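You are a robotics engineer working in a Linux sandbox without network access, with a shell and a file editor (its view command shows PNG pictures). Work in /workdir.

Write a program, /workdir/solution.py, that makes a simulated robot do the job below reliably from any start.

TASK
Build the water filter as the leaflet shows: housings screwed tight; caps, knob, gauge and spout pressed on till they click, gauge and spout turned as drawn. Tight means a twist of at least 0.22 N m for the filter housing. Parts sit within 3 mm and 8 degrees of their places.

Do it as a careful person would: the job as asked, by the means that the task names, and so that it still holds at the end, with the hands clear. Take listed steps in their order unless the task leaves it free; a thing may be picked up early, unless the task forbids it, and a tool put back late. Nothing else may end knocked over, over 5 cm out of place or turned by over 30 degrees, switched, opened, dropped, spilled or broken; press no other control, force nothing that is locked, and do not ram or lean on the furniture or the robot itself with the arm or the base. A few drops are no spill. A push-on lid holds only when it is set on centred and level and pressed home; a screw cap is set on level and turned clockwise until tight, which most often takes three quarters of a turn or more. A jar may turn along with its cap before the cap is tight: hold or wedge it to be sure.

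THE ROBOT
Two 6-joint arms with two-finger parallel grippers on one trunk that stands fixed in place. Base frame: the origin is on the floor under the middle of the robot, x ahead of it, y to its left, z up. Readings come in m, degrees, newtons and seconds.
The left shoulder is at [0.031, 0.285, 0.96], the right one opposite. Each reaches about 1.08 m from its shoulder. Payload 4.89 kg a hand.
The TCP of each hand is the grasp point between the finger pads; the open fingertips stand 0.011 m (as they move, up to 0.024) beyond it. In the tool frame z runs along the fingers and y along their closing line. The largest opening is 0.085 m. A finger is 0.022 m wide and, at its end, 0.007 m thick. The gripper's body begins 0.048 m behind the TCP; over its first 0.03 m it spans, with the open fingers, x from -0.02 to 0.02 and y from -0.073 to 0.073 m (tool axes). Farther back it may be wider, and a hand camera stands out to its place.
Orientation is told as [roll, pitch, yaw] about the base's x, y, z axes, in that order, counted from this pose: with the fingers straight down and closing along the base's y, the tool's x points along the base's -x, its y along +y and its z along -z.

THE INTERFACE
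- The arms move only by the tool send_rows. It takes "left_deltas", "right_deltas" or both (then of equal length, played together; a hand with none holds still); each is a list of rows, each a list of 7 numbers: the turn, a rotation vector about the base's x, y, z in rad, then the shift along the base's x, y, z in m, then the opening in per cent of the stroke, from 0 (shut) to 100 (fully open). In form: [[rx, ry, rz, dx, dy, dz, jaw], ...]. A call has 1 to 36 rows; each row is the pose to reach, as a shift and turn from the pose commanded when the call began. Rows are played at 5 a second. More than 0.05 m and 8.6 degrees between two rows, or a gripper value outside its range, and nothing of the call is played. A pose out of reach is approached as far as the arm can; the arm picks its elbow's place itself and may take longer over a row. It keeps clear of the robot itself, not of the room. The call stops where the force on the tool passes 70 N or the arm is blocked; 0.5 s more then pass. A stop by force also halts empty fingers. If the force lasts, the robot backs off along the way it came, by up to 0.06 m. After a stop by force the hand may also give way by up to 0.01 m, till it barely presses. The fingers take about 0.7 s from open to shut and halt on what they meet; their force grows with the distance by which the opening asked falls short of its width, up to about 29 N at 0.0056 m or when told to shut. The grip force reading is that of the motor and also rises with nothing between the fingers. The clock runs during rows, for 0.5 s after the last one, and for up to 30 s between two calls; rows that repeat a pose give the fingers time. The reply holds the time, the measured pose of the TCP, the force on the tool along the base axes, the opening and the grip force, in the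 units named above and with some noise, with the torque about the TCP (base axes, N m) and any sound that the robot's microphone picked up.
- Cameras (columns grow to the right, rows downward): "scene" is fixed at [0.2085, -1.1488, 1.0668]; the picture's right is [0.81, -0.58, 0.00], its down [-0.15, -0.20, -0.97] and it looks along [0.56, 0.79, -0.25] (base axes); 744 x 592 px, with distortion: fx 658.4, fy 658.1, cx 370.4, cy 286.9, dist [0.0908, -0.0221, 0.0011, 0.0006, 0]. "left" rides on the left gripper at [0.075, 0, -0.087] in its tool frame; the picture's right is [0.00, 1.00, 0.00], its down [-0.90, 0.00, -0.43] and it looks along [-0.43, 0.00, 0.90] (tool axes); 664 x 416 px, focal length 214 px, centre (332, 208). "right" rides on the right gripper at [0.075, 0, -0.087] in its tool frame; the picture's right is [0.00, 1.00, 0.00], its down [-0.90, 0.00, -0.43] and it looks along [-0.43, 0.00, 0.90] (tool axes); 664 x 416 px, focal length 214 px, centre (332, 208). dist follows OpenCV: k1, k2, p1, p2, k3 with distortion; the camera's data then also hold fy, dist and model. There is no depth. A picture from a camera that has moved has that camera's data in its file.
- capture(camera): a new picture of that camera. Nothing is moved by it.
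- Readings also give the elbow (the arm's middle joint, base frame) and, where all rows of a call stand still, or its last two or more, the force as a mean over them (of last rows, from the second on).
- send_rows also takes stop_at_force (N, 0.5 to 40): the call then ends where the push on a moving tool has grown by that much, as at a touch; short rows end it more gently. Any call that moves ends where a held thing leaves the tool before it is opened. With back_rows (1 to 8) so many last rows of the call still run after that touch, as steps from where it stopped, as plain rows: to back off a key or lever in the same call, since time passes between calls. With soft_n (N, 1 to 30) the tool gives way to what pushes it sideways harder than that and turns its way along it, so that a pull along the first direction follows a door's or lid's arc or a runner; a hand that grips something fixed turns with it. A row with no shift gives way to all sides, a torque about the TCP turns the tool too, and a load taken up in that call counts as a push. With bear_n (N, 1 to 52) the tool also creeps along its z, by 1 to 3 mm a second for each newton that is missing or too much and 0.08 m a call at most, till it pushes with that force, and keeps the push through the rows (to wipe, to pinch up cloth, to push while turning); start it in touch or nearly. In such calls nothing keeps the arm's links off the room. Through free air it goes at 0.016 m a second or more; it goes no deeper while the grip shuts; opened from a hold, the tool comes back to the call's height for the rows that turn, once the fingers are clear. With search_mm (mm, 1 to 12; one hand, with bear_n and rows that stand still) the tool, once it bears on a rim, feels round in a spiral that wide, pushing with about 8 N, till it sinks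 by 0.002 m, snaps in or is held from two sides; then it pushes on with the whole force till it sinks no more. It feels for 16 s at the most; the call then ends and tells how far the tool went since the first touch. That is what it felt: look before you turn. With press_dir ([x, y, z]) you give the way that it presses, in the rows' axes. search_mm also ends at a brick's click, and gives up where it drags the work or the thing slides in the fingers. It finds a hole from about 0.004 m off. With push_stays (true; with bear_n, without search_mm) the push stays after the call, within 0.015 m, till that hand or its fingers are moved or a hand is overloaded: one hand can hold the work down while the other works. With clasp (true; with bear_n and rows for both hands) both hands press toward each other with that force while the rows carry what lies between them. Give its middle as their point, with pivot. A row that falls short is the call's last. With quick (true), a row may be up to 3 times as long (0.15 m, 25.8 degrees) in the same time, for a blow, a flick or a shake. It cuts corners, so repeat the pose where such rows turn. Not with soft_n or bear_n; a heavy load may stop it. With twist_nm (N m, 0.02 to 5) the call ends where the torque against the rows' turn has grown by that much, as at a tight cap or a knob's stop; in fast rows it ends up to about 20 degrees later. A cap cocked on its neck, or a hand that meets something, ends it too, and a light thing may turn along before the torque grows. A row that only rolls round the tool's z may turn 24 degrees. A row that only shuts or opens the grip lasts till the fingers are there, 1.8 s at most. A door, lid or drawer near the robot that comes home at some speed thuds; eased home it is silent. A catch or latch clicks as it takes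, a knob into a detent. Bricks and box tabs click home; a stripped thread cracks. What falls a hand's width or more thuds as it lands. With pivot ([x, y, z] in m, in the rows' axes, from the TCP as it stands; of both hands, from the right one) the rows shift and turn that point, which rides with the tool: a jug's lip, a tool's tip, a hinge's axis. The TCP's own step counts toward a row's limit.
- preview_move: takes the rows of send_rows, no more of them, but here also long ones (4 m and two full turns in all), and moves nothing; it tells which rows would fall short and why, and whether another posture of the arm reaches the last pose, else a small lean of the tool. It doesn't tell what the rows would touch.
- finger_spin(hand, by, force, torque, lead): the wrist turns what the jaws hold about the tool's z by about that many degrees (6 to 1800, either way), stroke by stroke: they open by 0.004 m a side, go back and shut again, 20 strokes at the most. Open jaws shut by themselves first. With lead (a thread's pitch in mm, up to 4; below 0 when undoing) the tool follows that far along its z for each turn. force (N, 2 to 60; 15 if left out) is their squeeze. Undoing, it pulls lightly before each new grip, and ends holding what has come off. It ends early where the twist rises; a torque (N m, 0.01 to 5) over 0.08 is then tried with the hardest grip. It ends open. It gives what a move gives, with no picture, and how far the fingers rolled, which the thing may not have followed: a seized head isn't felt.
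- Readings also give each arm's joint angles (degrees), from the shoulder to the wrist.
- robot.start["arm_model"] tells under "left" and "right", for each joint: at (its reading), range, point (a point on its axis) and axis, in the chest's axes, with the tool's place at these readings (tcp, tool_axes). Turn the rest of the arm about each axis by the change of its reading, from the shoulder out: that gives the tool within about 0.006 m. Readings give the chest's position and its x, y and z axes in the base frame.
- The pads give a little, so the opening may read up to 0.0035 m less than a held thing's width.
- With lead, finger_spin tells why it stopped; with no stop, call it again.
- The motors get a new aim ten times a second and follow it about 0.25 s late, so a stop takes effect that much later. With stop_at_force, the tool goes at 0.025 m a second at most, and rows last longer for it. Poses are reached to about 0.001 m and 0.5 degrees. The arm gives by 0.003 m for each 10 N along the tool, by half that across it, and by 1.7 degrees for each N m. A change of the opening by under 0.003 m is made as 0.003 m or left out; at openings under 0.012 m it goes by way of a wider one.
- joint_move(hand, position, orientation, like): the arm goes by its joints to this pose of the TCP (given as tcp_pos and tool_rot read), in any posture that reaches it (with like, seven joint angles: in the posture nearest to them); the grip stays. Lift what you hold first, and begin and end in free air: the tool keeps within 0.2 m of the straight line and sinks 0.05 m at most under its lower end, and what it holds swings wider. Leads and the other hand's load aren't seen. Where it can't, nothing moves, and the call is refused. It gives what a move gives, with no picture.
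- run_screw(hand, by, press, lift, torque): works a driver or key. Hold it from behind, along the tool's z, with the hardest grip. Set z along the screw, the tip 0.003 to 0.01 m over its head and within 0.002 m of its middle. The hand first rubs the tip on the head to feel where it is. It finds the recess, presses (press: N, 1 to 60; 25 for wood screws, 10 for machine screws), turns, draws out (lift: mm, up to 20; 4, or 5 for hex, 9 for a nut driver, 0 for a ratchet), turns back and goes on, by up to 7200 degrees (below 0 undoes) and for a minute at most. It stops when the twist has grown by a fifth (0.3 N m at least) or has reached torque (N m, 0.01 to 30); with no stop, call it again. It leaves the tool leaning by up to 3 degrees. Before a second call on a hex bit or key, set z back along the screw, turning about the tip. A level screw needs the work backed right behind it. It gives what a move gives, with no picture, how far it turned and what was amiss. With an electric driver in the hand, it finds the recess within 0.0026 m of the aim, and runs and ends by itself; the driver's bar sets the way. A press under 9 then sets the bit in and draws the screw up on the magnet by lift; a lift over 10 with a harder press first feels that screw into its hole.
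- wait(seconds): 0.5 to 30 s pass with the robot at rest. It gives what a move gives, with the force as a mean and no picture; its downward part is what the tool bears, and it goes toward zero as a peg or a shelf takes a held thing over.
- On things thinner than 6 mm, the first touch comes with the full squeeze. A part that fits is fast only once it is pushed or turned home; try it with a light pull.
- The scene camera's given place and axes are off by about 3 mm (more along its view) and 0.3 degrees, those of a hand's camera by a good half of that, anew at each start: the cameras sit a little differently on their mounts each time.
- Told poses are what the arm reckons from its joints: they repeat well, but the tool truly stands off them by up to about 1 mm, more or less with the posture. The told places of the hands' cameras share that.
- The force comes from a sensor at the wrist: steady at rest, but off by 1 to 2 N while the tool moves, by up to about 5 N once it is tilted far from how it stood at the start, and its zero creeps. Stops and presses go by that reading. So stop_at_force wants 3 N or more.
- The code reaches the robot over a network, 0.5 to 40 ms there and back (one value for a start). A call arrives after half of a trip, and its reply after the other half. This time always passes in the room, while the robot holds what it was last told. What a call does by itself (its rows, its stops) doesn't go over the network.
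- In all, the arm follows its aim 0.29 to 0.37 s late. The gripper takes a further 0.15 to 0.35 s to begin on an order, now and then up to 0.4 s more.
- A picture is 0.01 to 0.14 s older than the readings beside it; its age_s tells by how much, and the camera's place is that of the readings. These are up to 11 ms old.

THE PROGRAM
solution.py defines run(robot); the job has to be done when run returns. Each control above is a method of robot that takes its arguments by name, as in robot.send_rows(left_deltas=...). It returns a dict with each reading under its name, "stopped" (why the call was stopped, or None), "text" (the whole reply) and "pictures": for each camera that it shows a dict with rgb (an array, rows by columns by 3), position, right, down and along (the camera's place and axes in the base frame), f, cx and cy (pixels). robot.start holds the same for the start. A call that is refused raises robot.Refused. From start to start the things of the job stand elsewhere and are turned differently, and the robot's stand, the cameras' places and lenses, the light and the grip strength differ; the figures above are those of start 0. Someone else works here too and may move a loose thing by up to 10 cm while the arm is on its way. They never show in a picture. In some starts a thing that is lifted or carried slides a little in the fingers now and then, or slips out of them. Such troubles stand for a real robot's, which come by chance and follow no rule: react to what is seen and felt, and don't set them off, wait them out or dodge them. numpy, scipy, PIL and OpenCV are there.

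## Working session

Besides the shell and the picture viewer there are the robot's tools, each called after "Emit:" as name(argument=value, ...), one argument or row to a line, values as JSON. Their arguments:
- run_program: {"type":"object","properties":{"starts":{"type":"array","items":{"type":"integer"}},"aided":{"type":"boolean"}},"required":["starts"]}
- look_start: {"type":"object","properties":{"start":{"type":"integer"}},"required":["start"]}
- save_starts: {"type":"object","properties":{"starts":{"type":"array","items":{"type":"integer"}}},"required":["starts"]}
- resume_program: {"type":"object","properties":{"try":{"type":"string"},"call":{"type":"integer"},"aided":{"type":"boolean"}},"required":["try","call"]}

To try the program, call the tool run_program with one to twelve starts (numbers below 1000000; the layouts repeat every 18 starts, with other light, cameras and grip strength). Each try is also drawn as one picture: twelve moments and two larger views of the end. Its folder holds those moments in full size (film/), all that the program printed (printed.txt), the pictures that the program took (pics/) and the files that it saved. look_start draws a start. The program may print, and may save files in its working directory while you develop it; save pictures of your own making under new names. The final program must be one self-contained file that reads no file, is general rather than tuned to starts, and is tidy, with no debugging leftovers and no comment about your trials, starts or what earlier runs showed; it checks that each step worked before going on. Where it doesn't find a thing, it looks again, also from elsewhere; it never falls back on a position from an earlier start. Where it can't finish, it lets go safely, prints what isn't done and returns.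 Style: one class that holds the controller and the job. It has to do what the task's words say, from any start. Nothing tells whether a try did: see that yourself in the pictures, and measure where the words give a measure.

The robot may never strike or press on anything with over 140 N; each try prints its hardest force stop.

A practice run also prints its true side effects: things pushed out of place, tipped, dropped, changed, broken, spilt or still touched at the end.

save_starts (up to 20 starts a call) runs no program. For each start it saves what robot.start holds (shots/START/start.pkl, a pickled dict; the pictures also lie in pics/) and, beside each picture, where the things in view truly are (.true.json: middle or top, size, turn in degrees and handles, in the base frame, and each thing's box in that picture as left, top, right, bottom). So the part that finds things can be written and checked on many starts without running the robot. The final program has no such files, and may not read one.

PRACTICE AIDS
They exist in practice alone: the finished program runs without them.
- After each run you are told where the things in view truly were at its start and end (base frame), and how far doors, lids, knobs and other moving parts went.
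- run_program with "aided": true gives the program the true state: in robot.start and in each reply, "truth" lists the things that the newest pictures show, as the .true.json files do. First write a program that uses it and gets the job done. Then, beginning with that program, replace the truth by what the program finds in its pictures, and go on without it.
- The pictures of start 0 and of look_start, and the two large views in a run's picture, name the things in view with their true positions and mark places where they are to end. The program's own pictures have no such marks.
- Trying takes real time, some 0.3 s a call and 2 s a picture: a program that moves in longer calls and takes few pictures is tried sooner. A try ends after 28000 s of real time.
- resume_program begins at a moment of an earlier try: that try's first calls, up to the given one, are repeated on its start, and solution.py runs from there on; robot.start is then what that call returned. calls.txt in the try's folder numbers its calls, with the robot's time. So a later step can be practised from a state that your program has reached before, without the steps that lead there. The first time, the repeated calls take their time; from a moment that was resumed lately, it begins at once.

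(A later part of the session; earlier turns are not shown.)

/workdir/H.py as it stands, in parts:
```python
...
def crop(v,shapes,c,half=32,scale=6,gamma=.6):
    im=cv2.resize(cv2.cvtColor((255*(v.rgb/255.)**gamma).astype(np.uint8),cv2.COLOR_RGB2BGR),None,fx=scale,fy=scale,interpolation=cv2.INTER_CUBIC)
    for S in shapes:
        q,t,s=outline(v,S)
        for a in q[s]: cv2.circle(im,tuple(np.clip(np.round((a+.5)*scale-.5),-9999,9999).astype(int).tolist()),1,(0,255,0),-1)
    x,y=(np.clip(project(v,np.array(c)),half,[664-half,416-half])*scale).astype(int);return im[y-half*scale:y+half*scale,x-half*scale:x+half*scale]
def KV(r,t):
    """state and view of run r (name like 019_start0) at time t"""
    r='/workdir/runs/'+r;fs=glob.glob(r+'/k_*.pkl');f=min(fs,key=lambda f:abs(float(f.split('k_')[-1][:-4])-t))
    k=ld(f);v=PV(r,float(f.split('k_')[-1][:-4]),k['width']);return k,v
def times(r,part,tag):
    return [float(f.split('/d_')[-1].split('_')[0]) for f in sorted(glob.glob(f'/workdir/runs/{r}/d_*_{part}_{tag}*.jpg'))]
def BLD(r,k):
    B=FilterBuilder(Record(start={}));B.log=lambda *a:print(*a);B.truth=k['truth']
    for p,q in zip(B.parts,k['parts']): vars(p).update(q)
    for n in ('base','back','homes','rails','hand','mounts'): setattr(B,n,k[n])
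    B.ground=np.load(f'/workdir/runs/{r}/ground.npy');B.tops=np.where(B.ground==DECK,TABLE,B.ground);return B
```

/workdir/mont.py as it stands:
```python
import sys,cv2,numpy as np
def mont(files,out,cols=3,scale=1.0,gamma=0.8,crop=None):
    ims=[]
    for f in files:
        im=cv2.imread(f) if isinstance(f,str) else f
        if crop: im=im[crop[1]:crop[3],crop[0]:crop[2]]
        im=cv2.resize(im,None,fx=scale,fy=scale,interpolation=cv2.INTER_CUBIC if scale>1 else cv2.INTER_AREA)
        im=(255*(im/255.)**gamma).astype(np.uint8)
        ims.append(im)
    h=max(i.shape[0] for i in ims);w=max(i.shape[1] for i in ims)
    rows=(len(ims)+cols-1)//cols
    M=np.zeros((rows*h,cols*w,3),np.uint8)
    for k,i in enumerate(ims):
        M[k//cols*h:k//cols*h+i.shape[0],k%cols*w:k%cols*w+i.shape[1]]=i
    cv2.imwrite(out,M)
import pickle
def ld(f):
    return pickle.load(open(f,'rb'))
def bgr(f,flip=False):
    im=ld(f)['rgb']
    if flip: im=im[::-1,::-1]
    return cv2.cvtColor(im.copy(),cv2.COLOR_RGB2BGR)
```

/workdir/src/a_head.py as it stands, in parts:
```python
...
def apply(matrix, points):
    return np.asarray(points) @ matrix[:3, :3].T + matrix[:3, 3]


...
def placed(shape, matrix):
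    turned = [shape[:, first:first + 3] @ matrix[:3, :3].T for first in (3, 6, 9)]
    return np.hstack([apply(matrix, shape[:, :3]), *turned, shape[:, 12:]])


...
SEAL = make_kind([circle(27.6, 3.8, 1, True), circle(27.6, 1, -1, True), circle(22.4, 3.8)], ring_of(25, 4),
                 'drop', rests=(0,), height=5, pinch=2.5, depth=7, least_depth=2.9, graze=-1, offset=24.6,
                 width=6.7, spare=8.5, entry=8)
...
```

Emit:
run_program(
  starts=[1022,1011,1009,9,0,2,5,7,13,15,16,17],
  aided=true,
)

```text
start 1022: the program ran to its end; ended at 247 s after 138 calls; force stops 0; side effects: none; picture: runs/025_start1022/film.png
truly, at the start (base frame, m): water filter base middle [0.755, -0.086, 0.736], turned -90.0 degrees; seal ring middle [0.636, -0.503, 0.728], turned -3.0 degrees; sediment cartridge middle [0.707, 0.254, 0.764], turned 174.0 degrees; centring ring middle [0.648, 0.347, 0.724], turned 174.0 degrees; seal ring middle [0.641, -0.417, 0.728], turned -3.0 degrees; carbon cartridge middle [0.698, 0.169, 0.764], turned 174.0 degrees; centring ring middle [0.639, 0.261, 0.724], turned 174.0 degrees; seal ring middle [0.645, -0.331, 0.728], turned -3.0 degrees; mineral cartridge middle [0.715, 0.34, 0.764], turned 174.0 degrees; centring ring middle [0.631, 0.176, 0.724], turned 174.0 degrees; drip tray middle [0.784, -0.434, 0.73], turned -3.0 degrees; drip grid middle [0.726, -0.623, 0.727], turned -2.0 degrees; filter housing middle [0.795, 0.332, 0.771], turned 174.0 degrees; drain cap middle [0.712, -0.426, 0.727], turned -3.0 degrees; filter housing middle [0.786, 0.247, 0.771], turned 174.0 degrees; drain cap middle [0.652, -0.595, 0.719], turned 100.0 degrees
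truly, at the end (base frame, m): water filter base middle [0.755, -0.086, 0.736], turned -90.0 degrees; seal ring middle [0.784, -0.111, 0.74], turned -89.0 degrees; sediment cartridge middle [0.707, 0.254, 0.764], turned 174.0 degrees; centring ring middle [0.648, 0.347, 0.724], turned 174.0 degrees; seal ring middle [0.784, -0.029, 0.74], turned -90.0 degrees; carbon cartridge middle [0.698, 0.169, 0.764], turned 174.0 degrees; centring ring middle [0.639, 0.261, 0.724], turned 174.0 degrees; seal ring middle [0.783, 0.053, 0.74], turned -89.0 degrees; mineral cartridge middle [0.715, 0.34, 0.764], turned 174.0 degrees; centring ring middle [0.631, 0.176, 0.724], turned 174.0 degrees; drip tray middle [0.727, -0.221, 0.749], turned -89.0 degrees; drip grid middle [0.726, -0.221, 0.759], turned -88.0 degrees; filter housing middle [0.795, 0.332, 0.771], turned 174.0 degrees; drain cap middle [0.712, -0.426, 0.728], turned -3.0 degrees; filter housing middle [0.786, 0.247, 0.771], turned 174.0 degrees; drain cap middle [0.652, -0.595, 0.719], turned 100.0 degrees
Not done: sediment cartridge, carbon cartridge, mineral cartridge, centring ring 1, centring ring 2, centring ring 3, housing 1, housing 2, housing 3, white cap, black cap, blue cap, gauge, knob, spout.

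start 1011: the program ran to its end; ended at 235 s after 139 calls; force stops 0; side effects: none; picture: runs/025_start1011/film.png
truly, at the start (base frame, m): water filter base middle [0.76, -0.05, 0.736], turned -90.0 degrees; seal ring middle [0.659, -0.47, 0.728], turned -2.0 degrees; sediment cartridge middle [0.697, 0.319, 0.764], turned 179.0 degrees; centring ring middle [0.63, 0.406, 0.724], turned 179.0 degrees; seal ring middle [0.663, -0.384, 0.728], turned -2.0 degrees; carbon cartridge middle [0.695, 0.233, 0.764], turned 179.0 degrees; centring ring middle [0.629, 0.32, 0.724], turned 179.0 degrees; seal ring middle [0.667, -0.298, 0.728], turned -2.0 degrees; mineral cartridge middle [0.698, 0.405, 0.764], turned 179.0 degrees; centring ring middle [0.627, 0.234, 0.724], turned 179.0 degrees; drip tray middle [0.806, -0.4, 0.73], turned -2.0 degrees; drip grid middle [0.822, -0.508, 0.737], turned 26.0 degrees; filter housing middle [0.778, 0.403, 0.771], turned 179.0 degrees; drain cap middle [0.735, -0.392, 0.727], turned -2.0 degrees; filter housing middle [0.777, 0.317, 0.771], turned 179.0 degrees; drain cap middle [0.778, -0.615, 0.719], turned 73.0 degrees
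truly, at the end (base frame, m): water filter base middle [0.76, -0.05, 0.736], turned -90.0 degrees; seal ring middle [0.788, -0.075, 0.74], turned 87.0 degrees; sediment cartridge middle [0.697, 0.319, 0.764], turned 179.0 degrees; centring ring middle [0.63, 0.406, 0.724], turned 179.0 degrees; seal ring middle [0.788, 0.009, 0.74], turned 91.0 degrees; carbon cartridge middle [0.695, 0.233, 0.764], turned 179.0 degrees; centring ring middle [0.629, 0.32, 0.724], turned 179.0 degrees; seal ring middle [0.788, 0.091, 0.74], turned 90.0 degrees; mineral cartridge middle [0.698, 0.405, 0.764], turned 179.0 degrees; centring ring middle [0.627, 0.234, 0.724], turned 179.0 degrees; drip tray middle [0.731, -0.185, 0.749], turned -90.0 degrees; drip grid middle [0.731, -0.184, 0.759], turned 91.0 degrees; filter housing middle [0.778, 0.403, 0.771], turned 179.0 degrees; drain cap middle [0.735, -0.392, 0.728], turned -2.0 degrees; filter housing middle [0.777, 0.317, 0.771], turned 179.0 degrees; drain cap middle [0.778, -0.615, 0.719], turned 73.0 degrees
Not done: sediment cartridge, carbon cartridge, mineral cartridge, centring ring 1, centring ring 2, centring ring 3, housing 1, housing 2, housing 3, white cap, black cap, blue cap, gauge, knob, spout.

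start 1009: the program ran to its end; ended at 233 s after 132 calls; force stops 0; side effects: none; picture: runs/025_start1009/film.png
truly, at the start (base frame, m): water filter base middle [0.689, -0.156, 0.736], turned -92.0 degrees; seal ring middle [0.608, -0.576, 0.728], turned 0.0 degrees; sediment cartridge middle [0.653, 0.18, 0.764], turned -177.0 degrees; centring ring middle [0.58, 0.262, 0.724], turned -177.0 degrees; seal ring middle [0.608, -0.49, 0.728], turned 0.0 degrees; carbon cartridge middle [0.657, 0.094, 0.764], turned -177.0 degrees; centring ring middle [0.585, 0.177, 0.724], turned -177.0 degrees; seal ring middle [0.608, -0.404, 0.728], turned 0.0 degrees; mineral cartridge middle [0.648, 0.266, 0.764], turned -177.0 degrees; centring ring middle [0.589, 0.091, 0.724], turned -177.0 degrees; drip tray middle [0.752, -0.5, 0.73], turned 0.0 degrees; drip grid middle [0.77, -0.663, 0.727], turned -108.0 degrees; filter housing middle [0.728, 0.27, 0.771], turned -177.0 degrees; drain cap middle [0.68, -0.495, 0.727], turned 0.0 degrees; filter housing middle [0.732, 0.184, 0.771], turned -177.0 degrees; drain cap middle [0.688, -0.656, 0.719], turned 21.0 degrees
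truly, at the end (base frame, m): water filter base middle [0.689, -0.155, 0.736], turned -92.0 degrees; seal ring middle [0.716, -0.179, 0.74], turned -92.0 degrees; sediment cartridge middle [0.653, 0.18, 0.764], turned -177.0 degrees; centring ring middle [0.58, 0.262, 0.724], turned -177.0 degrees; seal ring middle [0.719, -0.097, 0.74], turned -91.0 degrees; carbon cartridge middle [0.657, 0.094, 0.764], turned -177.0 degrees; centring ring middle [0.585, 0.177, 0.724], turned -177.0 degrees; seal ring middle [0.723, -0.015, 0.74], turned -92.0 degrees; mineral cartridge middle [0.648, 0.266, 0.764], turned -177.0 degrees; centring ring middle [0.589, 0.091, 0.724], turned -177.0 degrees; drip tray middle [0.654, -0.288, 0.749], turned -92.0 degrees; drip grid middle [0.654, -0.288, 0.759], turned -91.0 degrees; filter housing middle [0.728, 0.27, 0.771], turned -177.0 degrees; drain cap middle [0.68, -0.495, 0.727], turned 0.0 degrees; filter housing middle [0.732, 0.184, 0.771], turned -177.0 degrees; drain cap middle [0.688, -0.656, 0.719], turned 21.0 degrees
Not done: sediment cartridge, carbon cartridge, mineral cartridge, centring ring 1, centring ring 2, centring ring 3, housing 1, housing 2, housing 3, white cap, black cap, blue cap, gauge, knob, spout.

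start 9: the program ran to its end; ended at 244 s after 142 calls; force stops 0; side effects: none; picture: runs/025_start9/film.png
truly, at the start (base frame, m): water filter base middle [0.697, 0.004, 0.736], turned -88.0 degrees; seal ring middle [0.619, -0.413, 0.728], turned -1.0 degrees; sediment cartridge middle [0.659, 0.367, 0.764], turned -175.0 degrees; centring ring middle [0.583, 0.446, 0.724], turned -175.0 degrees; seal ring middle [0.621, -0.327, 0.728], turned -1.0 degrees; carbon cartridge middle [0.668, 0.282, 0.764], turned -175.0 degrees; centring ring middle [0.592, 0.361, 0.724], turned -175.0 degrees; seal ring middle [0.622, -0.241, 0.728], turned -1.0 degrees; mineral cartridge middle [0.651, 0.453, 0.764], turned -175.0 degrees; centring ring middle [0.6, 0.275, 0.724], turned -175.0 degrees; drip tray middle [0.764, -0.34, 0.73], turned -1.0 degrees; drip grid middle [0.656, -0.52, 0.727], turned 105.0 degrees; filter housing middle [0.731, 0.46, 0.771], turned -175.0 degrees; drain cap middle [0.693, -0.334, 0.727], turned -1.0 degrees; filter housing middle [0.739, 0.375, 0.771], turned -175.0 degrees; drain cap middle [0.548, -0.463, 0.719], turned 1.0 degrees
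truly, at the end (base frame, m): water filter base middle [0.697, 0.004, 0.736], turned -88.0 degrees; seal ring middle [0.726, -0.02, 0.74], turned -84.0 degrees; sediment cartridge middle [0.659, 0.367, 0.764], turned -175.0 degrees; centring ring middle [0.583, 0.446, 0.724], turned -175.0 degrees; seal ring middle [0.723, 0.063, 0.74], turned -88.0 degrees; carbon cartridge middle [0.668, 0.282, 0.764], turned -175.0 degrees; centring ring middle [0.592, 0.361, 0.724], turned -175.0 degrees; seal ring middle [0.721, 0.144, 0.74], turned -86.0 degrees; mineral cartridge middle [0.651, 0.453, 0.764], turned -175.0 degrees; centring ring middle [0.6, 0.275, 0.724], turned -175.0 degrees; drip tray middle [0.673, -0.132, 0.749], turned -88.0 degrees; drip grid middle [0.673, -0.132, 0.759], turned 94.0 degrees; filter housing middle [0.731, 0.46, 0.771], turned -175.0 degrees; drain cap middle [0.693, -0.334, 0.728], turned -1.0 degrees; filter housing middle [0.739, 0.375, 0.771], turned -175.0 degrees; drain cap middle [0.548, -0.463, 0.719], turned 1.0 degrees
Not done: sediment cartridge, carbon cartridge, mineral cartridge, centring ring 1, centring ring 2, centring ring 3, housing 1, housing 2, housing 3, white cap, black cap, blue cap, gauge, knob, spout.

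start 0: the program ran to its end; ended at 370 s after 197 calls; force stops 0; side effects: none; picture: runs/025_start0/film.png
truly, at the start (base frame, m): water filter base middle [0.767, -0.091, 0.736], turned -93.0 degrees; seal ring middle [0.681, -0.522, 0.728], turned 5.0 degrees; sediment cartridge middle [0.695, 0.246, 0.764], turned -179.0 degrees; centring ring middle [0.626, 0.331, 0.724], turned -179.0 degrees; seal ring middle [0.674, -0.436, 0.728], turned 5.0 degrees; carbon cartridge middle [0.697, 0.16, 0.764], turned -179.0 degrees; centring ring middle [0.627, 0.245, 0.724], turned -179.0 degrees; seal ring middle [0.667, -0.35, 0.728], turned 5.0 degrees; mineral cartridge middle [0.694, 0.332, 0.764], turned -179.0 degrees; centring ring middle [0.629, 0.159, 0.724], turned -179.0 degrees; drip tray middle [0.818, -0.434, 0.73], turned 5.0 degrees; drip grid middle [0.732, -0.636, 0.727], turned -147.0 degrees; filter housing middle [0.774, 0.333, 0.771], turned -179.0 degrees; drain cap middle [0.746, -0.435, 0.727], turned 5.0 degrees; filter housing middle [0.775, 0.247, 0.771], turned -179.0 degrees; drain cap middle [0.647, -0.594, 0.719], turned -175.0 degrees
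truly, at the end (base frame, m): water filter base middle [0.766, -0.093, 0.736], turned -93.0 degrees; seal ring middle [0.793, -0.119, 0.74], turned 85.0 degrees; sediment cartridge middle [0.695, 0.246, 0.764], turned -179.0 degrees; centring ring middle [0.626, 0.331, 0.724], turned -179.0 degrees; seal ring middle [0.797, -0.038, 0.74], turned 83.0 degrees; carbon cartridge middle [0.697, 0.16, 0.764], turned -179.0 degrees; centring ring middle [0.627, 0.245, 0.724], turned -179.0 degrees; seal ring middle [0.801, 0.046, 0.74], turned 88.0 degrees; mineral cartridge middle [0.694, 0.332, 0.764], turned -179.0 degrees; centring ring middle [0.629, 0.159, 0.724], turned -179.0 degrees; drip tray middle [0.73, -0.227, 0.749], turned -93.0 degrees; drip grid middle [0.73, -0.226, 0.759], turned -94.0 degrees; filter housing middle [0.774, 0.333, 0.771], turned -179.0 degrees; drain cap middle [0.746, -0.435, 0.728], turned 5.0 degrees; filter housing middle [0.775, 0.247, 0.771], turned -179.0 degrees; drain cap middle [0.647, -0.594, 0.719], turned -175.0 degrees
drip grid: it slipped out of the fingers.
Not done: sediment cartridge, carbon cartridge, mineral cartridge, centring ring 1, centring ring 2, centring ring 3, housing 1, housing 2, housing 3, white cap, black cap, blue cap, gauge, knob, spout.

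start 2: the program ran to its end; ended at 242 s after 137 calls; force stops 0; side effects: none; picture: runs/025_start2/film.png
truly, at the start (base frame, m): water filter base middle [0.864, -0.106, 0.736], turned -92.0 degrees; seal ring middle [0.758, -0.526, 0.728], turned 0.0 degrees; sediment cartridge middle [0.815, 0.257, 0.764], turned 179.0 degrees; centring ring middle [0.748, 0.344, 0.724], turned 179.0 degrees; seal ring middle [0.758, -0.44, 0.728], turned 0.0 degrees; carbon cartridge middle [0.814, 0.171, 0.764], turned 179.0 degrees; centring ring middle [0.747, 0.258, 0.724], turned 179.0 degrees; seal ring middle [0.758, -0.354, 0.728], turned 0.0 degrees; mineral cartridge middle [0.816, 0.343, 0.764], turned 179.0 degrees; centring ring middle [0.746, 0.172, 0.724], turned 179.0 degrees; drip tray middle [0.902, -0.45, 0.73], turned 0.0 degrees; drip grid middle [0.847, -0.564, 0.736], turned -94.0 degrees; filter housing middle [0.896, 0.342, 0.771], turned 179.0 degrees; drain cap middle [0.83, -0.445, 0.727], turned 0.0 degrees; filter housing middle [0.895, 0.256, 0.771], turned 179.0 degrees; drain cap middle [0.791, -0.628, 0.719], turned 172.0 degrees
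truly, at the end (base frame, m): water filter base middle [0.864, -0.106, 0.736], turned -92.0 degrees; seal ring middle [0.891, -0.131, 0.74], turned -93.0 degrees; sediment cartridge middle [0.815, 0.257, 0.764], turned 179.0 degrees; centring ring middle [0.748, 0.344, 0.724], turned 179.0 degrees; seal ring middle [0.894, -0.049, 0.74], turned -41.0 degrees; carbon cartridge middle [0.814, 0.171, 0.764], turned 179.0 degrees; centring ring middle [0.747, 0.258, 0.724], turned 179.0 degrees; seal ring middle [0.898, 0.032, 0.74], turned -53.0 degrees; mineral cartridge middle [0.816, 0.343, 0.764], turned 179.0 degrees; centring ring middle [0.746, 0.172, 0.724], turned 179.0 degrees; drip tray middle [0.83, -0.239, 0.749], turned -92.0 degrees; drip grid middle [0.83, -0.24, 0.759], turned -90.0 degrees; filter housing middle [0.896, 0.342, 0.771], turned 179.0 degrees; drain cap middle [0.83, -0.445, 0.728], turned 0.0 degrees; filter housing middle [0.895, 0.256, 0.771], turned 179.0 degrees; drain cap middle [0.791, -0.628, 0.719], turned 172.0 degrees
Not done: sediment cartridge, carbon cartridge, mineral cartridge, centring ring 1, centring ring 2, centring ring 3, housing 1, housing 2, housing 3, white cap, black cap, blue cap, gauge, knob, spout.

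start 5: the program ran to its end; ended at 266 s after 144 calls; force stops 0; side effects: none; picture: runs/025_start5/film.png
truly, at the start (base frame, m): water filter base middle [0.706, -0.098, 0.736], turned -86.0 degrees; seal ring middle [0.608, -0.526, 0.728], turned 0.0 degrees; sediment cartridge middle [0.668, 0.24, 0.764], turned 180.0 degrees; centring ring middle [0.6, 0.326, 0.724], turned 180.0 degrees; seal ring middle [0.608, -0.44, 0.728], turned 0.0 degrees; carbon cartridge middle [0.668, 0.154, 0.764], turned 180.0 degrees; centring ring middle [0.6, 0.24, 0.724], turned 180.0 degrees; seal ring middle [0.608, -0.354, 0.728], turned 0.0 degrees; mineral cartridge middle [0.668, 0.326, 0.764], turned 180.0 degrees; centring ring middle [0.6, 0.154, 0.724], turned 180.0 degrees; drip tray middle [0.752, -0.45, 0.73], turned 0.0 degrees; drip grid middle [0.665, -0.594, 0.727], turned 92.0 degrees; filter housing middle [0.748, 0.326, 0.771], turned 180.0 degrees; drain cap middle [0.68, -0.445, 0.727], turned 0.0 degrees; filter housing middle [0.748, 0.24, 0.771], turned 180.0 degrees; drain cap middle [0.696, -0.507, 0.727], turned 71.0 degrees
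truly, at the end (base frame, m): water filter base middle [0.703, -0.098, 0.736], turned -86.0 degrees; seal ring middle [0.733, -0.12, 0.748], turned -95.0 degrees; sediment cartridge middle [0.668, 0.24, 0.764], turned 180.0 degrees; centring ring middle [0.6, 0.326, 0.724], turned 180.0 degrees; seal ring middle [0.727, -0.038, 0.749], turned -96.0 degrees; carbon cartridge middle [0.668, 0.154, 0.764], turned 180.0 degrees; centring ring middle [0.6, 0.24, 0.724], turned 180.0 degrees; seal ring middle [0.722, 0.043, 0.74], turned -97.0 degrees; mineral cartridge middle [0.668, 0.326, 0.764], turned 180.0 degrees; centring ring middle [0.6, 0.154, 0.724], turned 180.0 degrees; drip tray middle [0.683, -0.234, 0.749], turned -86.0 degrees; drip grid middle [0.683, -0.235, 0.759], turned 94.0 degrees; filter housing middle [0.748, 0.326, 0.771], turned 180.0 degrees; drain cap middle [0.68, -0.445, 0.728], turned 0.0 degrees; filter housing middle [0.748, 0.24, 0.771], turned 180.0 degrees; drain cap middle [0.696, -0.507, 0.728], turned 71.0 degrees
Not done: sediment cartridge, carbon cartridge, mineral cartridge, centring ring 1, centring ring 2, centring ring 3, housing 1, housing 2, housing 3, white cap, black cap, blue cap, gauge, knob, spout.

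start 7: the program ran to its end; ended at 254 s after 143 calls; force stops 0; side effects: none; picture: runs/025_start7/film.png
truly, at the start (base frame, m): water filter base middle [0.732, 0.053, 0.736], turned -93.0 degrees; seal ring middle [0.658, -0.376, 0.728], turned 0.0 degrees; sediment cartridge middle [0.706, 0.406, 0.764], turned -179.0 degrees; centring ring middle [0.637, 0.491, 0.724], turned -179.0 degrees; seal ring middle [0.658, -0.29, 0.728], turned 0.0 degrees; carbon cartridge middle [0.708, 0.32, 0.764], turned -179.0 degrees; centring ring middle [0.638, 0.405, 0.724], turned -179.0 degrees; seal ring middle [0.658, -0.204, 0.728], turned 0.0 degrees; mineral cartridge middle [0.705, 0.492, 0.764], turned -179.0 degrees; centring ring middle [0.64, 0.319, 0.724], turned -179.0 degrees; drip tray middle [0.802, -0.3, 0.73], turned 0.0 degrees; drip grid middle [0.771, -0.41, 0.736], turned -1.0 degrees; filter housing middle [0.785, 0.494, 0.771], turned -179.0 degrees; drain cap middle [0.73, -0.295, 0.727], turned 0.0 degrees; filter housing middle [0.786, 0.408, 0.771], turned -179.0 degrees; drain cap middle [0.815, -0.486, 0.719], turned -6.0 degrees
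truly, at the end (base frame, m): water filter base middle [0.732, 0.053, 0.736], turned -93.0 degrees; seal ring middle [0.759, 0.026, 0.74], turned 87.0 degrees; sediment cartridge middle [0.706, 0.406, 0.764], turned -179.0 degrees; centring ring middle [0.637, 0.491, 0.724], turned -179.0 degrees; seal ring middle [0.763, 0.108, 0.74], turned 87.0 degrees; carbon cartridge middle [0.708, 0.32, 0.764], turned -179.0 degrees; centring ring middle [0.638, 0.405, 0.724], turned -179.0 degrees; seal ring middle [0.767, 0.191, 0.74], turned 88.0 degrees; mineral cartridge middle [0.705, 0.492, 0.764], turned -179.0 degrees; centring ring middle [0.64, 0.319, 0.724], turned -179.0 degrees; drip tray middle [0.696, -0.081, 0.749], turned -92.0 degrees; drip grid middle [0.697, -0.081, 0.759], turned 88.0 degrees; filter housing middle [0.785, 0.494, 0.771], turned -179.0 degrees; drain cap middle [0.73, -0.295, 0.728], turned 0.0 degrees; filter housing middle [0.786, 0.408, 0.771], turned -179.0 degrees; drain cap middle [0.815, -0.486, 0.719], turned -6.0 degrees
Not done: sediment cartridge, carbon cartridge, mineral cartridge, centring ring 1, centring ring 2, centring ring 3, housing 1, housing 2, housing 3, white cap, black cap, blue cap, gauge, knob, spout.

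start 13: the program ran to its end; ended at 243 s after 131 calls; force stops 0; side effects: none; picture: runs/025_start13/film.png
truly, at the start (base frame, m): water filter base middle [0.78, -0.114, 0.736], turned -89.0 degrees; seal ring middle [0.708, -0.526, 0.728], turned 0.0 degrees; sediment cartridge middle [0.752, 0.249, 0.764], turned 179.0 degrees; centring ring middle [0.686, 0.336, 0.724], turned 179.0 degrees; seal ring middle [0.708, -0.44, 0.728], turned 0.0 degrees; carbon cartridge middle [0.751, 0.163, 0.764], turned 179.0 degrees; centring ring middle [0.684, 0.25, 0.724], turned 179.0 degrees; seal ring middle [0.708, -0.354, 0.728], turned 0.0 degrees; mineral cartridge middle [0.754, 0.335, 0.764], turned 179.0 degrees; centring ring middle [0.683, 0.164, 0.724], turned 179.0 degrees; drip tray middle [0.852, -0.45, 0.73], turned 0.0 degrees; drip grid middle [0.862, -0.64, 0.727], turned 151.0 degrees; filter housing middle [0.834, 0.333, 0.771], turned 179.0 degrees; drain cap middle [0.78, -0.445, 0.727], turned 0.0 degrees; filter housing middle [0.832, 0.247, 0.771], turned 179.0 degrees; drain cap middle [0.779, -0.633, 0.719], turned -82.0 degrees
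truly, at the end (base frame, m): water filter base middle [0.78, -0.114, 0.736], turned -89.0 degrees; seal ring middle [0.808, -0.136, 0.74], turned -89.0 degrees; sediment cartridge middle [0.752, 0.249, 0.764], turned 179.0 degrees; centring ring middle [0.686, 0.336, 0.724], turned 179.0 degrees; seal ring middle [0.806, -0.054, 0.74], turned -90.0 degrees; carbon cartridge middle [0.751, 0.163, 0.764], turned 179.0 degrees; centring ring middle [0.684, 0.25, 0.724], turned 179.0 degrees; seal ring middle [0.805, 0.028, 0.74], turned -91.0 degrees; mineral cartridge middle [0.754, 0.335, 0.764], turned 179.0 degrees; centring ring middle [0.683, 0.164, 0.724], turned 179.0 degrees; drip tray middle [0.753, -0.249, 0.749], turned -89.0 degrees; drip grid middle [0.753, -0.248, 0.759], turned 91.0 degrees; filter housing middle [0.834, 0.333, 0.771], turned 179.0 degrees; drain cap middle [0.78, -0.445, 0.728], turned 0.0 degrees; filter housing middle [0.832, 0.247, 0.771], turned 179.0 degrees; drain cap middle [0.779, -0.633, 0.719], turned -82.0 degrees
Not done: sediment cartridge, carbon cartridge, mineral cartridge, centring ring 1, centring ring 2, centring ring 3, housing 1, housing 2, housing 3, white cap, black cap, blue cap, gauge, knob, spout.

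start 15: the program ran to its end; ended at 250 s after 140 calls; force stops 0; side effects: none; picture: runs/025_start15/film.png
truly, at the start (base frame, m): water filter base middle [0.735, -0.157, 0.736], turned -89.0 degrees; seal ring middle [0.608, -0.576, 0.728], turned 0.0 degrees; sediment cartridge middle [0.668, 0.203, 0.764], turned 177.0 degrees; centring ring middle [0.604, 0.293, 0.724], turned 177.0 degrees; seal ring middle [0.608, -0.49, 0.728], turned 0.0 degrees; carbon cartridge middle [0.663, 0.117, 0.764], turned 177.0 degrees; centring ring middle [0.6, 0.207, 0.724], turned 177.0 degrees; seal ring middle [0.608, -0.404, 0.728], turned 0.0 degrees; mineral cartridge middle [0.672, 0.289, 0.764], turned 177.0 degrees; centring ring middle [0.595, 0.121, 0.724], turned 177.0 degrees; drip tray middle [0.752, -0.5, 0.73], turned 0.0 degrees; drip grid middle [0.679, -0.551, 0.736], turned -89.0 degrees; filter housing middle [0.752, 0.285, 0.771], turned 177.0 degrees; drain cap middle [0.68, -0.495, 0.727], turned 0.0 degrees; filter housing middle [0.748, 0.199, 0.771], turned 177.0 degrees; drain cap middle [0.679, -0.659, 0.718], turned 31.0 degrees
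truly, at the end (base frame, m): water filter base middle [0.734, -0.159, 0.736], turned -90.0 degrees; seal ring middle [0.762, -0.183, 0.74], turned -89.0 degrees; sediment cartridge middle [0.668, 0.203, 0.764], turned 177.0 degrees; centring ring middle [0.604, 0.293, 0.724], turned 177.0 degrees; seal ring middle [0.761, -0.099, 0.74], turned -89.0 degrees; carbon cartridge middle [0.663, 0.117, 0.764], turned 177.0 degrees; centring ring middle [0.6, 0.207, 0.724], turned 177.0 degrees; seal ring middle [0.761, -0.018, 0.74], turned -89.0 degrees; mineral cartridge middle [0.672, 0.289, 0.764], turned 177.0 degrees; centring ring middle [0.595, 0.121, 0.724], turned 177.0 degrees; drip tray middle [0.706, -0.294, 0.749], turned -89.0 degrees; drip grid middle [0.706, -0.294, 0.759], turned -89.0 degrees; filter housing middle [0.752, 0.285, 0.771], turned 177.0 degrees; drain cap middle [0.68, -0.495, 0.728], turned 0.0 degrees; filter housing middle [0.748, 0.199, 0.771], turned 177.0 degrees; drain cap middle [0.679, -0.659, 0.718], turned 31.0 degrees
Not done: sediment cartridge, carbon cartridge, mineral cartridge, centring ring 1, centring ring 2, centring ring 3, housing 1, housing 2, housing 3, white cap, black cap, blue cap, gauge, knob, spout.

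start 16: the program ran to its end; ended at 265 s after 153 calls; force stops 0; side effects: none; picture: runs/025_start16/film.png
truly, at the start (base frame, m): water filter base middle [0.812, -0.109, 0.736], turned -87.0 degrees; seal ring middle [0.708, -0.526, 0.728], turned 0.0 degrees; sediment cartridge middle [0.758, 0.242, 0.764], turned 176.0 degrees; centring ring middle [0.697, 0.333, 0.724], turned 176.0 degrees; seal ring middle [0.708, -0.44, 0.728], turned 0.0 degrees; carbon cartridge middle [0.752, 0.156, 0.764], turned 176.0 degrees; centring ring middle [0.69, 0.247, 0.724], turned 176.0 degrees; seal ring middle [0.708, -0.354, 0.728], turned 0.0 degrees; mineral cartridge middle [0.764, 0.328, 0.764], turned 176.0 degrees; centring ring middle [0.684, 0.161, 0.724], turned 176.0 degrees; drip tray middle [0.852, -0.45, 0.73], turned 0.0 degrees; drip grid middle [0.75, -0.616, 0.727], turned 44.0 degrees; filter housing middle [0.844, 0.322, 0.771], turned 176.0 degrees; drain cap middle [0.78, -0.445, 0.727], turned 0.0 degrees; filter housing middle [0.838, 0.236, 0.771], turned 176.0 degrees; drain cap middle [0.859, -0.619, 0.719], turned 12.0 degrees
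truly, at the end (base frame, m): water filter base middle [0.812, -0.109, 0.736], turned -87.0 degrees; seal ring middle [0.842, -0.131, 0.74], turned -96.0 degrees; sediment cartridge middle [0.758, 0.242, 0.764], turned 176.0 degrees; centring ring middle [0.697, 0.333, 0.724], turned 176.0 degrees; seal ring middle [0.837, -0.048, 0.74], turned -91.0 degrees; carbon cartridge middle [0.752, 0.156, 0.764], turned 176.0 degrees; centring ring middle [0.69, 0.247, 0.724], turned 176.0 degrees; seal ring middle [0.832, 0.033, 0.74], turned -77.0 degrees; mineral cartridge middle [0.764, 0.328, 0.764], turned 176.0 degrees; centring ring middle [0.684, 0.161, 0.724], turned 176.0 degrees; drip tray middle [0.791, -0.245, 0.749], turned -86.0 degrees; drip grid middle [0.792, -0.245, 0.759], turned 94.0 degrees; filter housing middle [0.844, 0.322, 0.771], turned 176.0 degrees; drain cap middle [0.78, -0.445, 0.728], turned 0.0 degrees; filter housing middle [0.838, 0.236, 0.771], turned 176.0 degrees; drain cap middle [0.859, -0.619, 0.719], turned 12.0 degrees
Not done: sediment cartridge, carbon cartridge, mineral cartridge, centring ring 1, centring ring 2, centring ring 3, housing 1, housing 2, housing 3, white cap, black cap, blue cap, gauge, knob, spout.

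start 17: the program ran to its end; ended at 277 s after 140 calls; force stops 0; side effects: none; picture: runs/025_start17/film.png
truly, at the start (base frame, m): water filter base middle [0.701, -0.012, 0.736], turned -91.0 degrees; seal ring middle [0.628, -0.432, 0.728], turned -1.0 degrees; sediment cartridge middle [0.649, 0.356, 0.764], turned -178.0 degrees; centring ring middle [0.578, 0.44, 0.724], turned -178.0 degrees; seal ring middle [0.629, -0.346, 0.728], turned -1.0 degrees; carbon cartridge middle [0.651, 0.27, 0.764], turned -178.0 degrees; centring ring middle [0.581, 0.354, 0.724], turned -178.0 degrees; seal ring middle [0.63, -0.26, 0.728], turned -1.0 degrees; mineral cartridge middle [0.646, 0.442, 0.764], turned -178.0 degrees; centring ring middle [0.583, 0.268, 0.724], turned -178.0 degrees; drip tray middle [0.773, -0.358, 0.73], turned -1.0 degrees; drip grid middle [0.759, -0.5, 0.732], turned -12.0 degrees; filter housing middle [0.726, 0.444, 0.771], turned -178.0 degrees; drain cap middle [0.701, -0.352, 0.727], turned -1.0 degrees; filter housing middle [0.729, 0.358, 0.771], turned -178.0 degrees; drain cap middle [0.546, -0.37, 0.719], turned 149.0 degrees
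truly, at the end (base frame, m): water filter base middle [0.701, -0.012, 0.736], turned -91.0 degrees; seal ring middle [0.729, -0.035, 0.74], turned -91.0 degrees; sediment cartridge middle [0.649, 0.356, 0.764], turned -178.0 degrees; centring ring middle [0.578, 0.44, 0.724], turned -178.0 degrees; seal ring middle [0.73, 0.046, 0.74], turned 88.0 degrees; carbon cartridge middle [0.651, 0.27, 0.764], turned -178.0 degrees; centring ring middle [0.581, 0.354, 0.724], turned -178.0 degrees; seal ring middle [0.731, 0.129, 0.74], turned 90.0 degrees; mineral cartridge middle [0.646, 0.442, 0.764], turned -178.0 degrees; centring ring middle [0.583, 0.268, 0.724], turned -178.0 degrees; drip tray middle [0.67, -0.146, 0.749], turned -91.0 degrees; drip grid middle [0.67, -0.145, 0.759], turned -90.0 degrees; filter housing middle [0.726, 0.444, 0.771], turned -178.0 degrees; drain cap middle [0.701, -0.352, 0.728], turned -1.0 degrees; filter housing middle [0.729, 0.358, 0.771], turned -178.0 degrees; drain cap middle [0.546, -0.37, 0.719], turned 149.0 degrees
Not done: sediment cartridge, carbon cartridge, mineral cartridge, centring ring 1, centring ring 2, centring ring 3, housing 1, housing 2, housing 3, white cap, black cap, blue cap, gauge, knob, spout.
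```

```bash
cd /workdir; awk '$1+0>=70 && $1+0<=190' runs/025_start5/log.txt | grep -v "  other \|base edges\|search\|found" | cut -c1-175; for r in runs/025_*; do echo "${r: -4} $(awk '/== seal/{f=1} /== drip/{f=0} f && /in hand|lowered|pushed|confirm/ {s=$0; sub(/^ *[0-9.]+ +[0-9]+ +/,"",s); if (s ~ /confirm/) s=substr(s,1,13); sub(/in hand|lowered: short/,"",s); printf "%s | ", s}' $r/log.txt | tr -s ' ' | sed 's/confirm/c/g; s/ deg//g' | cut -c1-260)"; done
```

```text
  74.3    15    sight1 0.77 [ 607.9 -354.1  728.5] tilt 0.0 yaw -0.0 err [-0.1 -0.1  0.5] yaw 0 tilt 0
  74.3    16    plan right cost 5.1 lean 0 yaw 90 -> -6 [-24.6   0.   20.1] gaps 4 5
  79.3    16    sight2 0.83 [ 607.7 -354.1  728.5] tilt 0.0 yaw -0.0 err [-0.3 -0.1  0.5] yaw 0 tilt 0
  84.1    16    width 0.0067 [0.1 0.3 0.6]
  90.4    16    held 0.68 [724.9  43.  785.3] tilt 0.4 yaw -96.4 err [-0.1  1.  -0.7] yaw -97 tilt 1
  90.4    16       in hand [ 0.2 -0.1  0.3] 0.3 deg
  90.4    16    base [-0.7  1.3] 0.65 [705.2 -96.8 736. ] tilt 0.0 yaw -86.6 err [-0.8  1.2  0. ] yaw -86 tilt 0
  94.0    16    * None stopped in row 9 (right hand): the force on the tool changed by as muc
  94.0    16    lowered: short -4.1 [0.7 0.5 1.3]
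  96.6    16    confirm1 0.68 [724.8  44.2 740.2] tilt 1.2 yaw -86.6 err [-0.2  0.2  0.2] yaw -97 tilt 0
  96.6    16       seat off [ 0.4  0.  -0.3] askew 0.0
  96.6    16 == seal 2
 104.5    16    sight1 0.78 [ 607.9 -440.   728.5] tilt 0.0 yaw -0.0 err [-0.1  0.   0.5] yaw 0 tilt 0
 104.5    17    plan right cost 5.1 lean 0 yaw 90 -> -7 [-24.6   0.   20.1] gaps 4 5
 109.4    17    sight2 0.83 [ 607.8 -440.2  728.5] tilt 0.0 yaw -0.0 err [-0.2 -0.2  0.5] yaw 0 tilt 0
 114.4    17    width 0.0067 [ 0.1  0.  -0.1]
 120.6    17    held 0.64 [729.9 -37.5 784.8] tilt 0.3 yaw -96.8 err [ 0.9 -0.5 -1.2] yaw -96 tilt 3
 120.6    17       in hand [-0.   0.1  0.4] 0.1 deg
 120.6    17    base [ 0.1 -0.1] 0.66 [705.2 -96.8 736. ] tilt 0.0 yaw -86.6 err [-0.8  1.2  0. ] yaw -86 tilt 0
 124.2    17    * None stopped in row 10 (right hand): the force on the tool changed by as mu
 124.2    17    lowered: short -4.2 [-0.2  0.1  1.3]
 126.8    17    confirm1 0.72 [731.2 -37.5 741. ] tilt 3.0 yaw -86.6 err [ 1.2 -0.5 -8. ] yaw -96 tilt 17
 126.8    17       seat off [0.4 1.6 0.5] askew 0.0
 126.8    17 == seal 3
 134.0    17    sight1 0.78 [ 608.2 -526.   728.5] tilt 0.0 yaw -0.0 err [0.2 0.  0.5] yaw 0 tilt 0
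 134.0    18    plan right cost 5.1 lean 0 yaw 90 -> -7 [-24.6   0.   20.1] gaps 4 5
 138.7    18    sight2 0.83 [ 607.9 -526.1  728.5] tilt 0.0 yaw -0.0 err [-0.1 -0.1  0.5] yaw 0 tilt 0
 143.5    18    width 0.0067 [0.1 0.4 0.2]
 149.8    18    held 0.68 [ 734.4 -119.3  784. ] tilt 0.6 yaw -96.3 err [ 0.4 -0.3 -2. ] yaw -96 tilt 1
 149.8    18       in hand [0.7 0.2 1.2] 0.5 deg
 149.8    18    base [0.3 0.2] 0.63 [705.6 -96.6 736. ] tilt 0.0 yaw -86.6 err [-0.4  1.4  0. ] yaw -86 tilt 0
 153.4    18    * None stopped in row 10 (right hand): the force on the tool changed by as mu
 153.4    18    lowered: short -5.4 [-0.1  0.2  1.9]
 156.0    18    confirm1 0.73 [ 736.3 -119.9  741.1] tilt 2.3 yaw -86.6 err [ 1.3  0.1 -6.9] yaw -96 tilt 13
 156.0    18       seat off [1.1 1.4 0.6] askew 0.0
 156.0    18 == drip tray
 162.8    18       ways [(np.float64(0.74), np.float64(0.57), np.float64(0.0), 0), (np.float64(0.63), np.float64(0.31), np.float64(-0.75), 180)]
 162.8    18    sight1 0.74 [ 752.  -449.8  730. ] tilt 0.0 yaw -0.1 err [-0.   0.2  0. ] yaw 0 tilt 0
 162.8    19    plan right cost 5.7 lean 20 yaw 90 -> 3 [-0.  -6.7 35.4] gaps 12 8
 169.4    19       ways [(np.float64(0.83), np.float64(0.67), np.float64(0.0), 0), (np.float64(0.76), np.float64(0.48), np.float64(-0.84), 180)]
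 169.4    19    sight2 0.83 [ 751.8 -450.   730. ] tilt 0.0 yaw -0.0 err [-0.2 -0.   0. ] yaw 0 tilt 0
 174.9    19    width 0.0541 [0.  0.3 0.4]
 185.7    19    held 0.59 [ 684.  -232.9  767.9] tilt 0.4 yaw -86.6 err [-0.   0.1 -0.1] yaw -86 tilt 0
 185.7    19       in hand [ 0.9  0.2 -0.2] 0.5 deg
 185.7    19    base [1.  0.5] 0.52 [706.6 -96.1 736. ] tilt 0.0 yaw -86.5 err [0.6 1.9 0. ] yaw -86 tilt 0
 188.7    19    * None stopped in row 7 (right hand): the force on the tool changed by as muc
 188.7    19    lowered: short 3.9 [-0.3  0.3 -1.5]
art0  [-0.8 0.1 0.5] 0.1 | -4.5 [0.2 0.7 0.7] | c1 0.63 | [-0.7 0.2 0.8] 0.2 | -5.0 [0.3 0.5 1.1] | c1 0.70 | [-0.7 0. 0.2] 0.1 | -4.8 [-0.1 0.6 0.2] | c1 0.70 | 
1009  [-0.7 0.2 0.4] 0.1 | -6.1 [0.4 0.3 0.6] | c1 0.59 | [-0.8 -0.1 -0.1] 0.2 | -5.8 [-0.4 0. 0.7] | c1 0.60 | [-1.2 -0.1 -1.1] 0.3 | -5.0 [-0.1 0.5 0.8] | c1 0.63 | 
1011  [-0.2 0.1 -0.3] 0.1 | -5.8 [-0.4 0. 1.7] | c1 0.65 | [-0.3 0.2 0.2] 0.1 | -5.8 [-0.6 -0.2 1.7] | c1 0.67 | [-0.8 -0. -0.7] 0.3 | -4.1 [ 0.3 -0.5 2. ] | c1 0.69 | 
1022  [-1.4 0.2 0.4] 0.1 | -5.1 [0. 1.6 1.3] | c1 0.67 | [-0.1 0.4 1.3] 0.1 | -5.9 [-0.7 0.7 1.5] | c1 0.70 | [-1. 0.3 1.2] 0.2 | -5.4 [-0.3 0.9 1.8] | c1 0.69 | 
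rt13  [ 0.7 -0.1 -0.1] 0.1 | -6.0 [-0.7 0.7 1.8] | c1 0.68 | [-0.3 -0.1 -0.7] 0.4 | -5.1 [0.6 0.9 1.3] | c1 0.69 | [ 0.4 -0. 0.1] 0.0 | -5.8 [0.3 0.4 2.1] | c1 0.71 | 
rt15  [-0.8 0. -0.3] 0.1 | -4.2 [ 0.2 -0.3 1.2] | c1 0.66 | [-1.1 0.2 0.3] 0.2 | -4.7 [ 0.5 -0.9 -0.1] | c1 0.69 | [-1. -0.1 -0.7] 0.3 | -4.7 [ 0.2 -0.3 0.8] | c1 0.71 | 
rt16  [-0.6 0.2 1. ] 0.1 | -4.9 [ 0. -0.5 0.8] | c1 0.69 | [0.3 0.1 0.4] 0.4 | -5.6 [-0.1 -1.2 2. ] | c1 0.69 | [-0.3 0.3 1.1] 0.2 | -5.3 [ 0. -0.2 2.1] | c1 0.71 | 
rt17  [-0.3 0. 0.3] 0.2 | -4.8 [0.3 0. 1.5] | c1 0.65 | [-0.5 -0. 0.2] 0.1 | -4.9 [0.5 0.1 1.4] | c1 0.67 | [-0.1 0. 0.6] 0.2 | -5.3 [0.1 0.4 1. ] | c1 0.66 | 
art2  [-1.2 0.1 -0.1] 0.2 | -2.8 [ 0. -0.6 2.6] | c1 0.68 | [-0.6 0.2 0.7] 0.1 | -6.1 [ 0.3 -0.1 2.1] | c1 0.72 | [-1.2 0.2 0.3] 0.1 | -4.3 [0.3 0.3 0.9] | c1 0.71 | 
art5  [ 0.2 -0.1 0.3] 0.3 | -4.1 [0.7 0.5 1.3] | c1 0.68 | [-0. 0.1 0.4] 0.1 | -4.2 [-0.2 0.1 1.3] | c1 0.72 | [0.7 0.2 1.2] 0.5 | -5.4 [-0.1 0.2 1.9] | c1 0.73 | 
art7  [-1.2 0.3 1. ] 0.3 | -5.4 [ 0.7 -0.6 2. ] | c1 0.71 | [-0.7 0.2 0.4] 0.2 | -4.4 [0.1 0. 0.8] | c1 0.64 | [-1.5 0.3 1.1] 0.1 | -5.8 [-0.1 0.2 1.6] | c1 0.67 | 
art9  [-2.5 0.3 3.3] 0.2 | [-0.1 0.1 0.3] 0.1 | -8.7 [-0.6 0. 1. ] | c1 0.67 | [-0.8 0.2 0.1] 0.1 | -4.8 [-0.5 -0.4 0.7] | c1 0.66 | [-0.9 0.3 1. ] 0.3 | -5.9 [-0.1 -0.6 0.4] | c1 0.68 | 
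```

```bash
cd /workdir && cat > t35.py <<'EOF'
from H import *
r='025_start5';ims=[]
for n in (1,2,3):
    t=times(r,'seal%d'%n,'confirm')[0];k,v=KV(r,t);B=BLD(r,k);p=B.parts[n-1];seat=B.base@p.seat
    ims.append(np.vstack([crop(v,[],seat[:3,3],half=48,scale=5),crop(v,[placed(SEAL.shape,seat)],seat[:3,3],half=48,scale=5)]))
    print(apply(inv(seat),v.place),[ (q['tilt'],q['centre']) for q in k['truth'] if 'seal' in q['name'] and norm(q['centre']-seat[:3,3])<.03])
cv2.imwrite('m.png',np.hstack(ims))
EOF
python3 t35.py; grep -h "confirm" runs/019*/log.txt runs/02[0-35]*/log.txt | awk '$6 ~ /\[/ || 1' | grep " 74[01]\.[0-9]\]\| 739\.[0-9]\]" | awk '{print $NF}' | sort -n | uniq -c | tr '\n' ' '
```

```text
[-0.04 -0.07  0.14] [(0, [0.725, 0.044, 0.74])]
[-0.04 -0.07  0.14] [(17, [0.73, -0.037, 0.749])]
[-0.04 -0.07  0.14] [(13, [0.735, -0.12, 0.748])]
     63 0       1 12       1 13       1 14       1 15       2 16       1 180 
```

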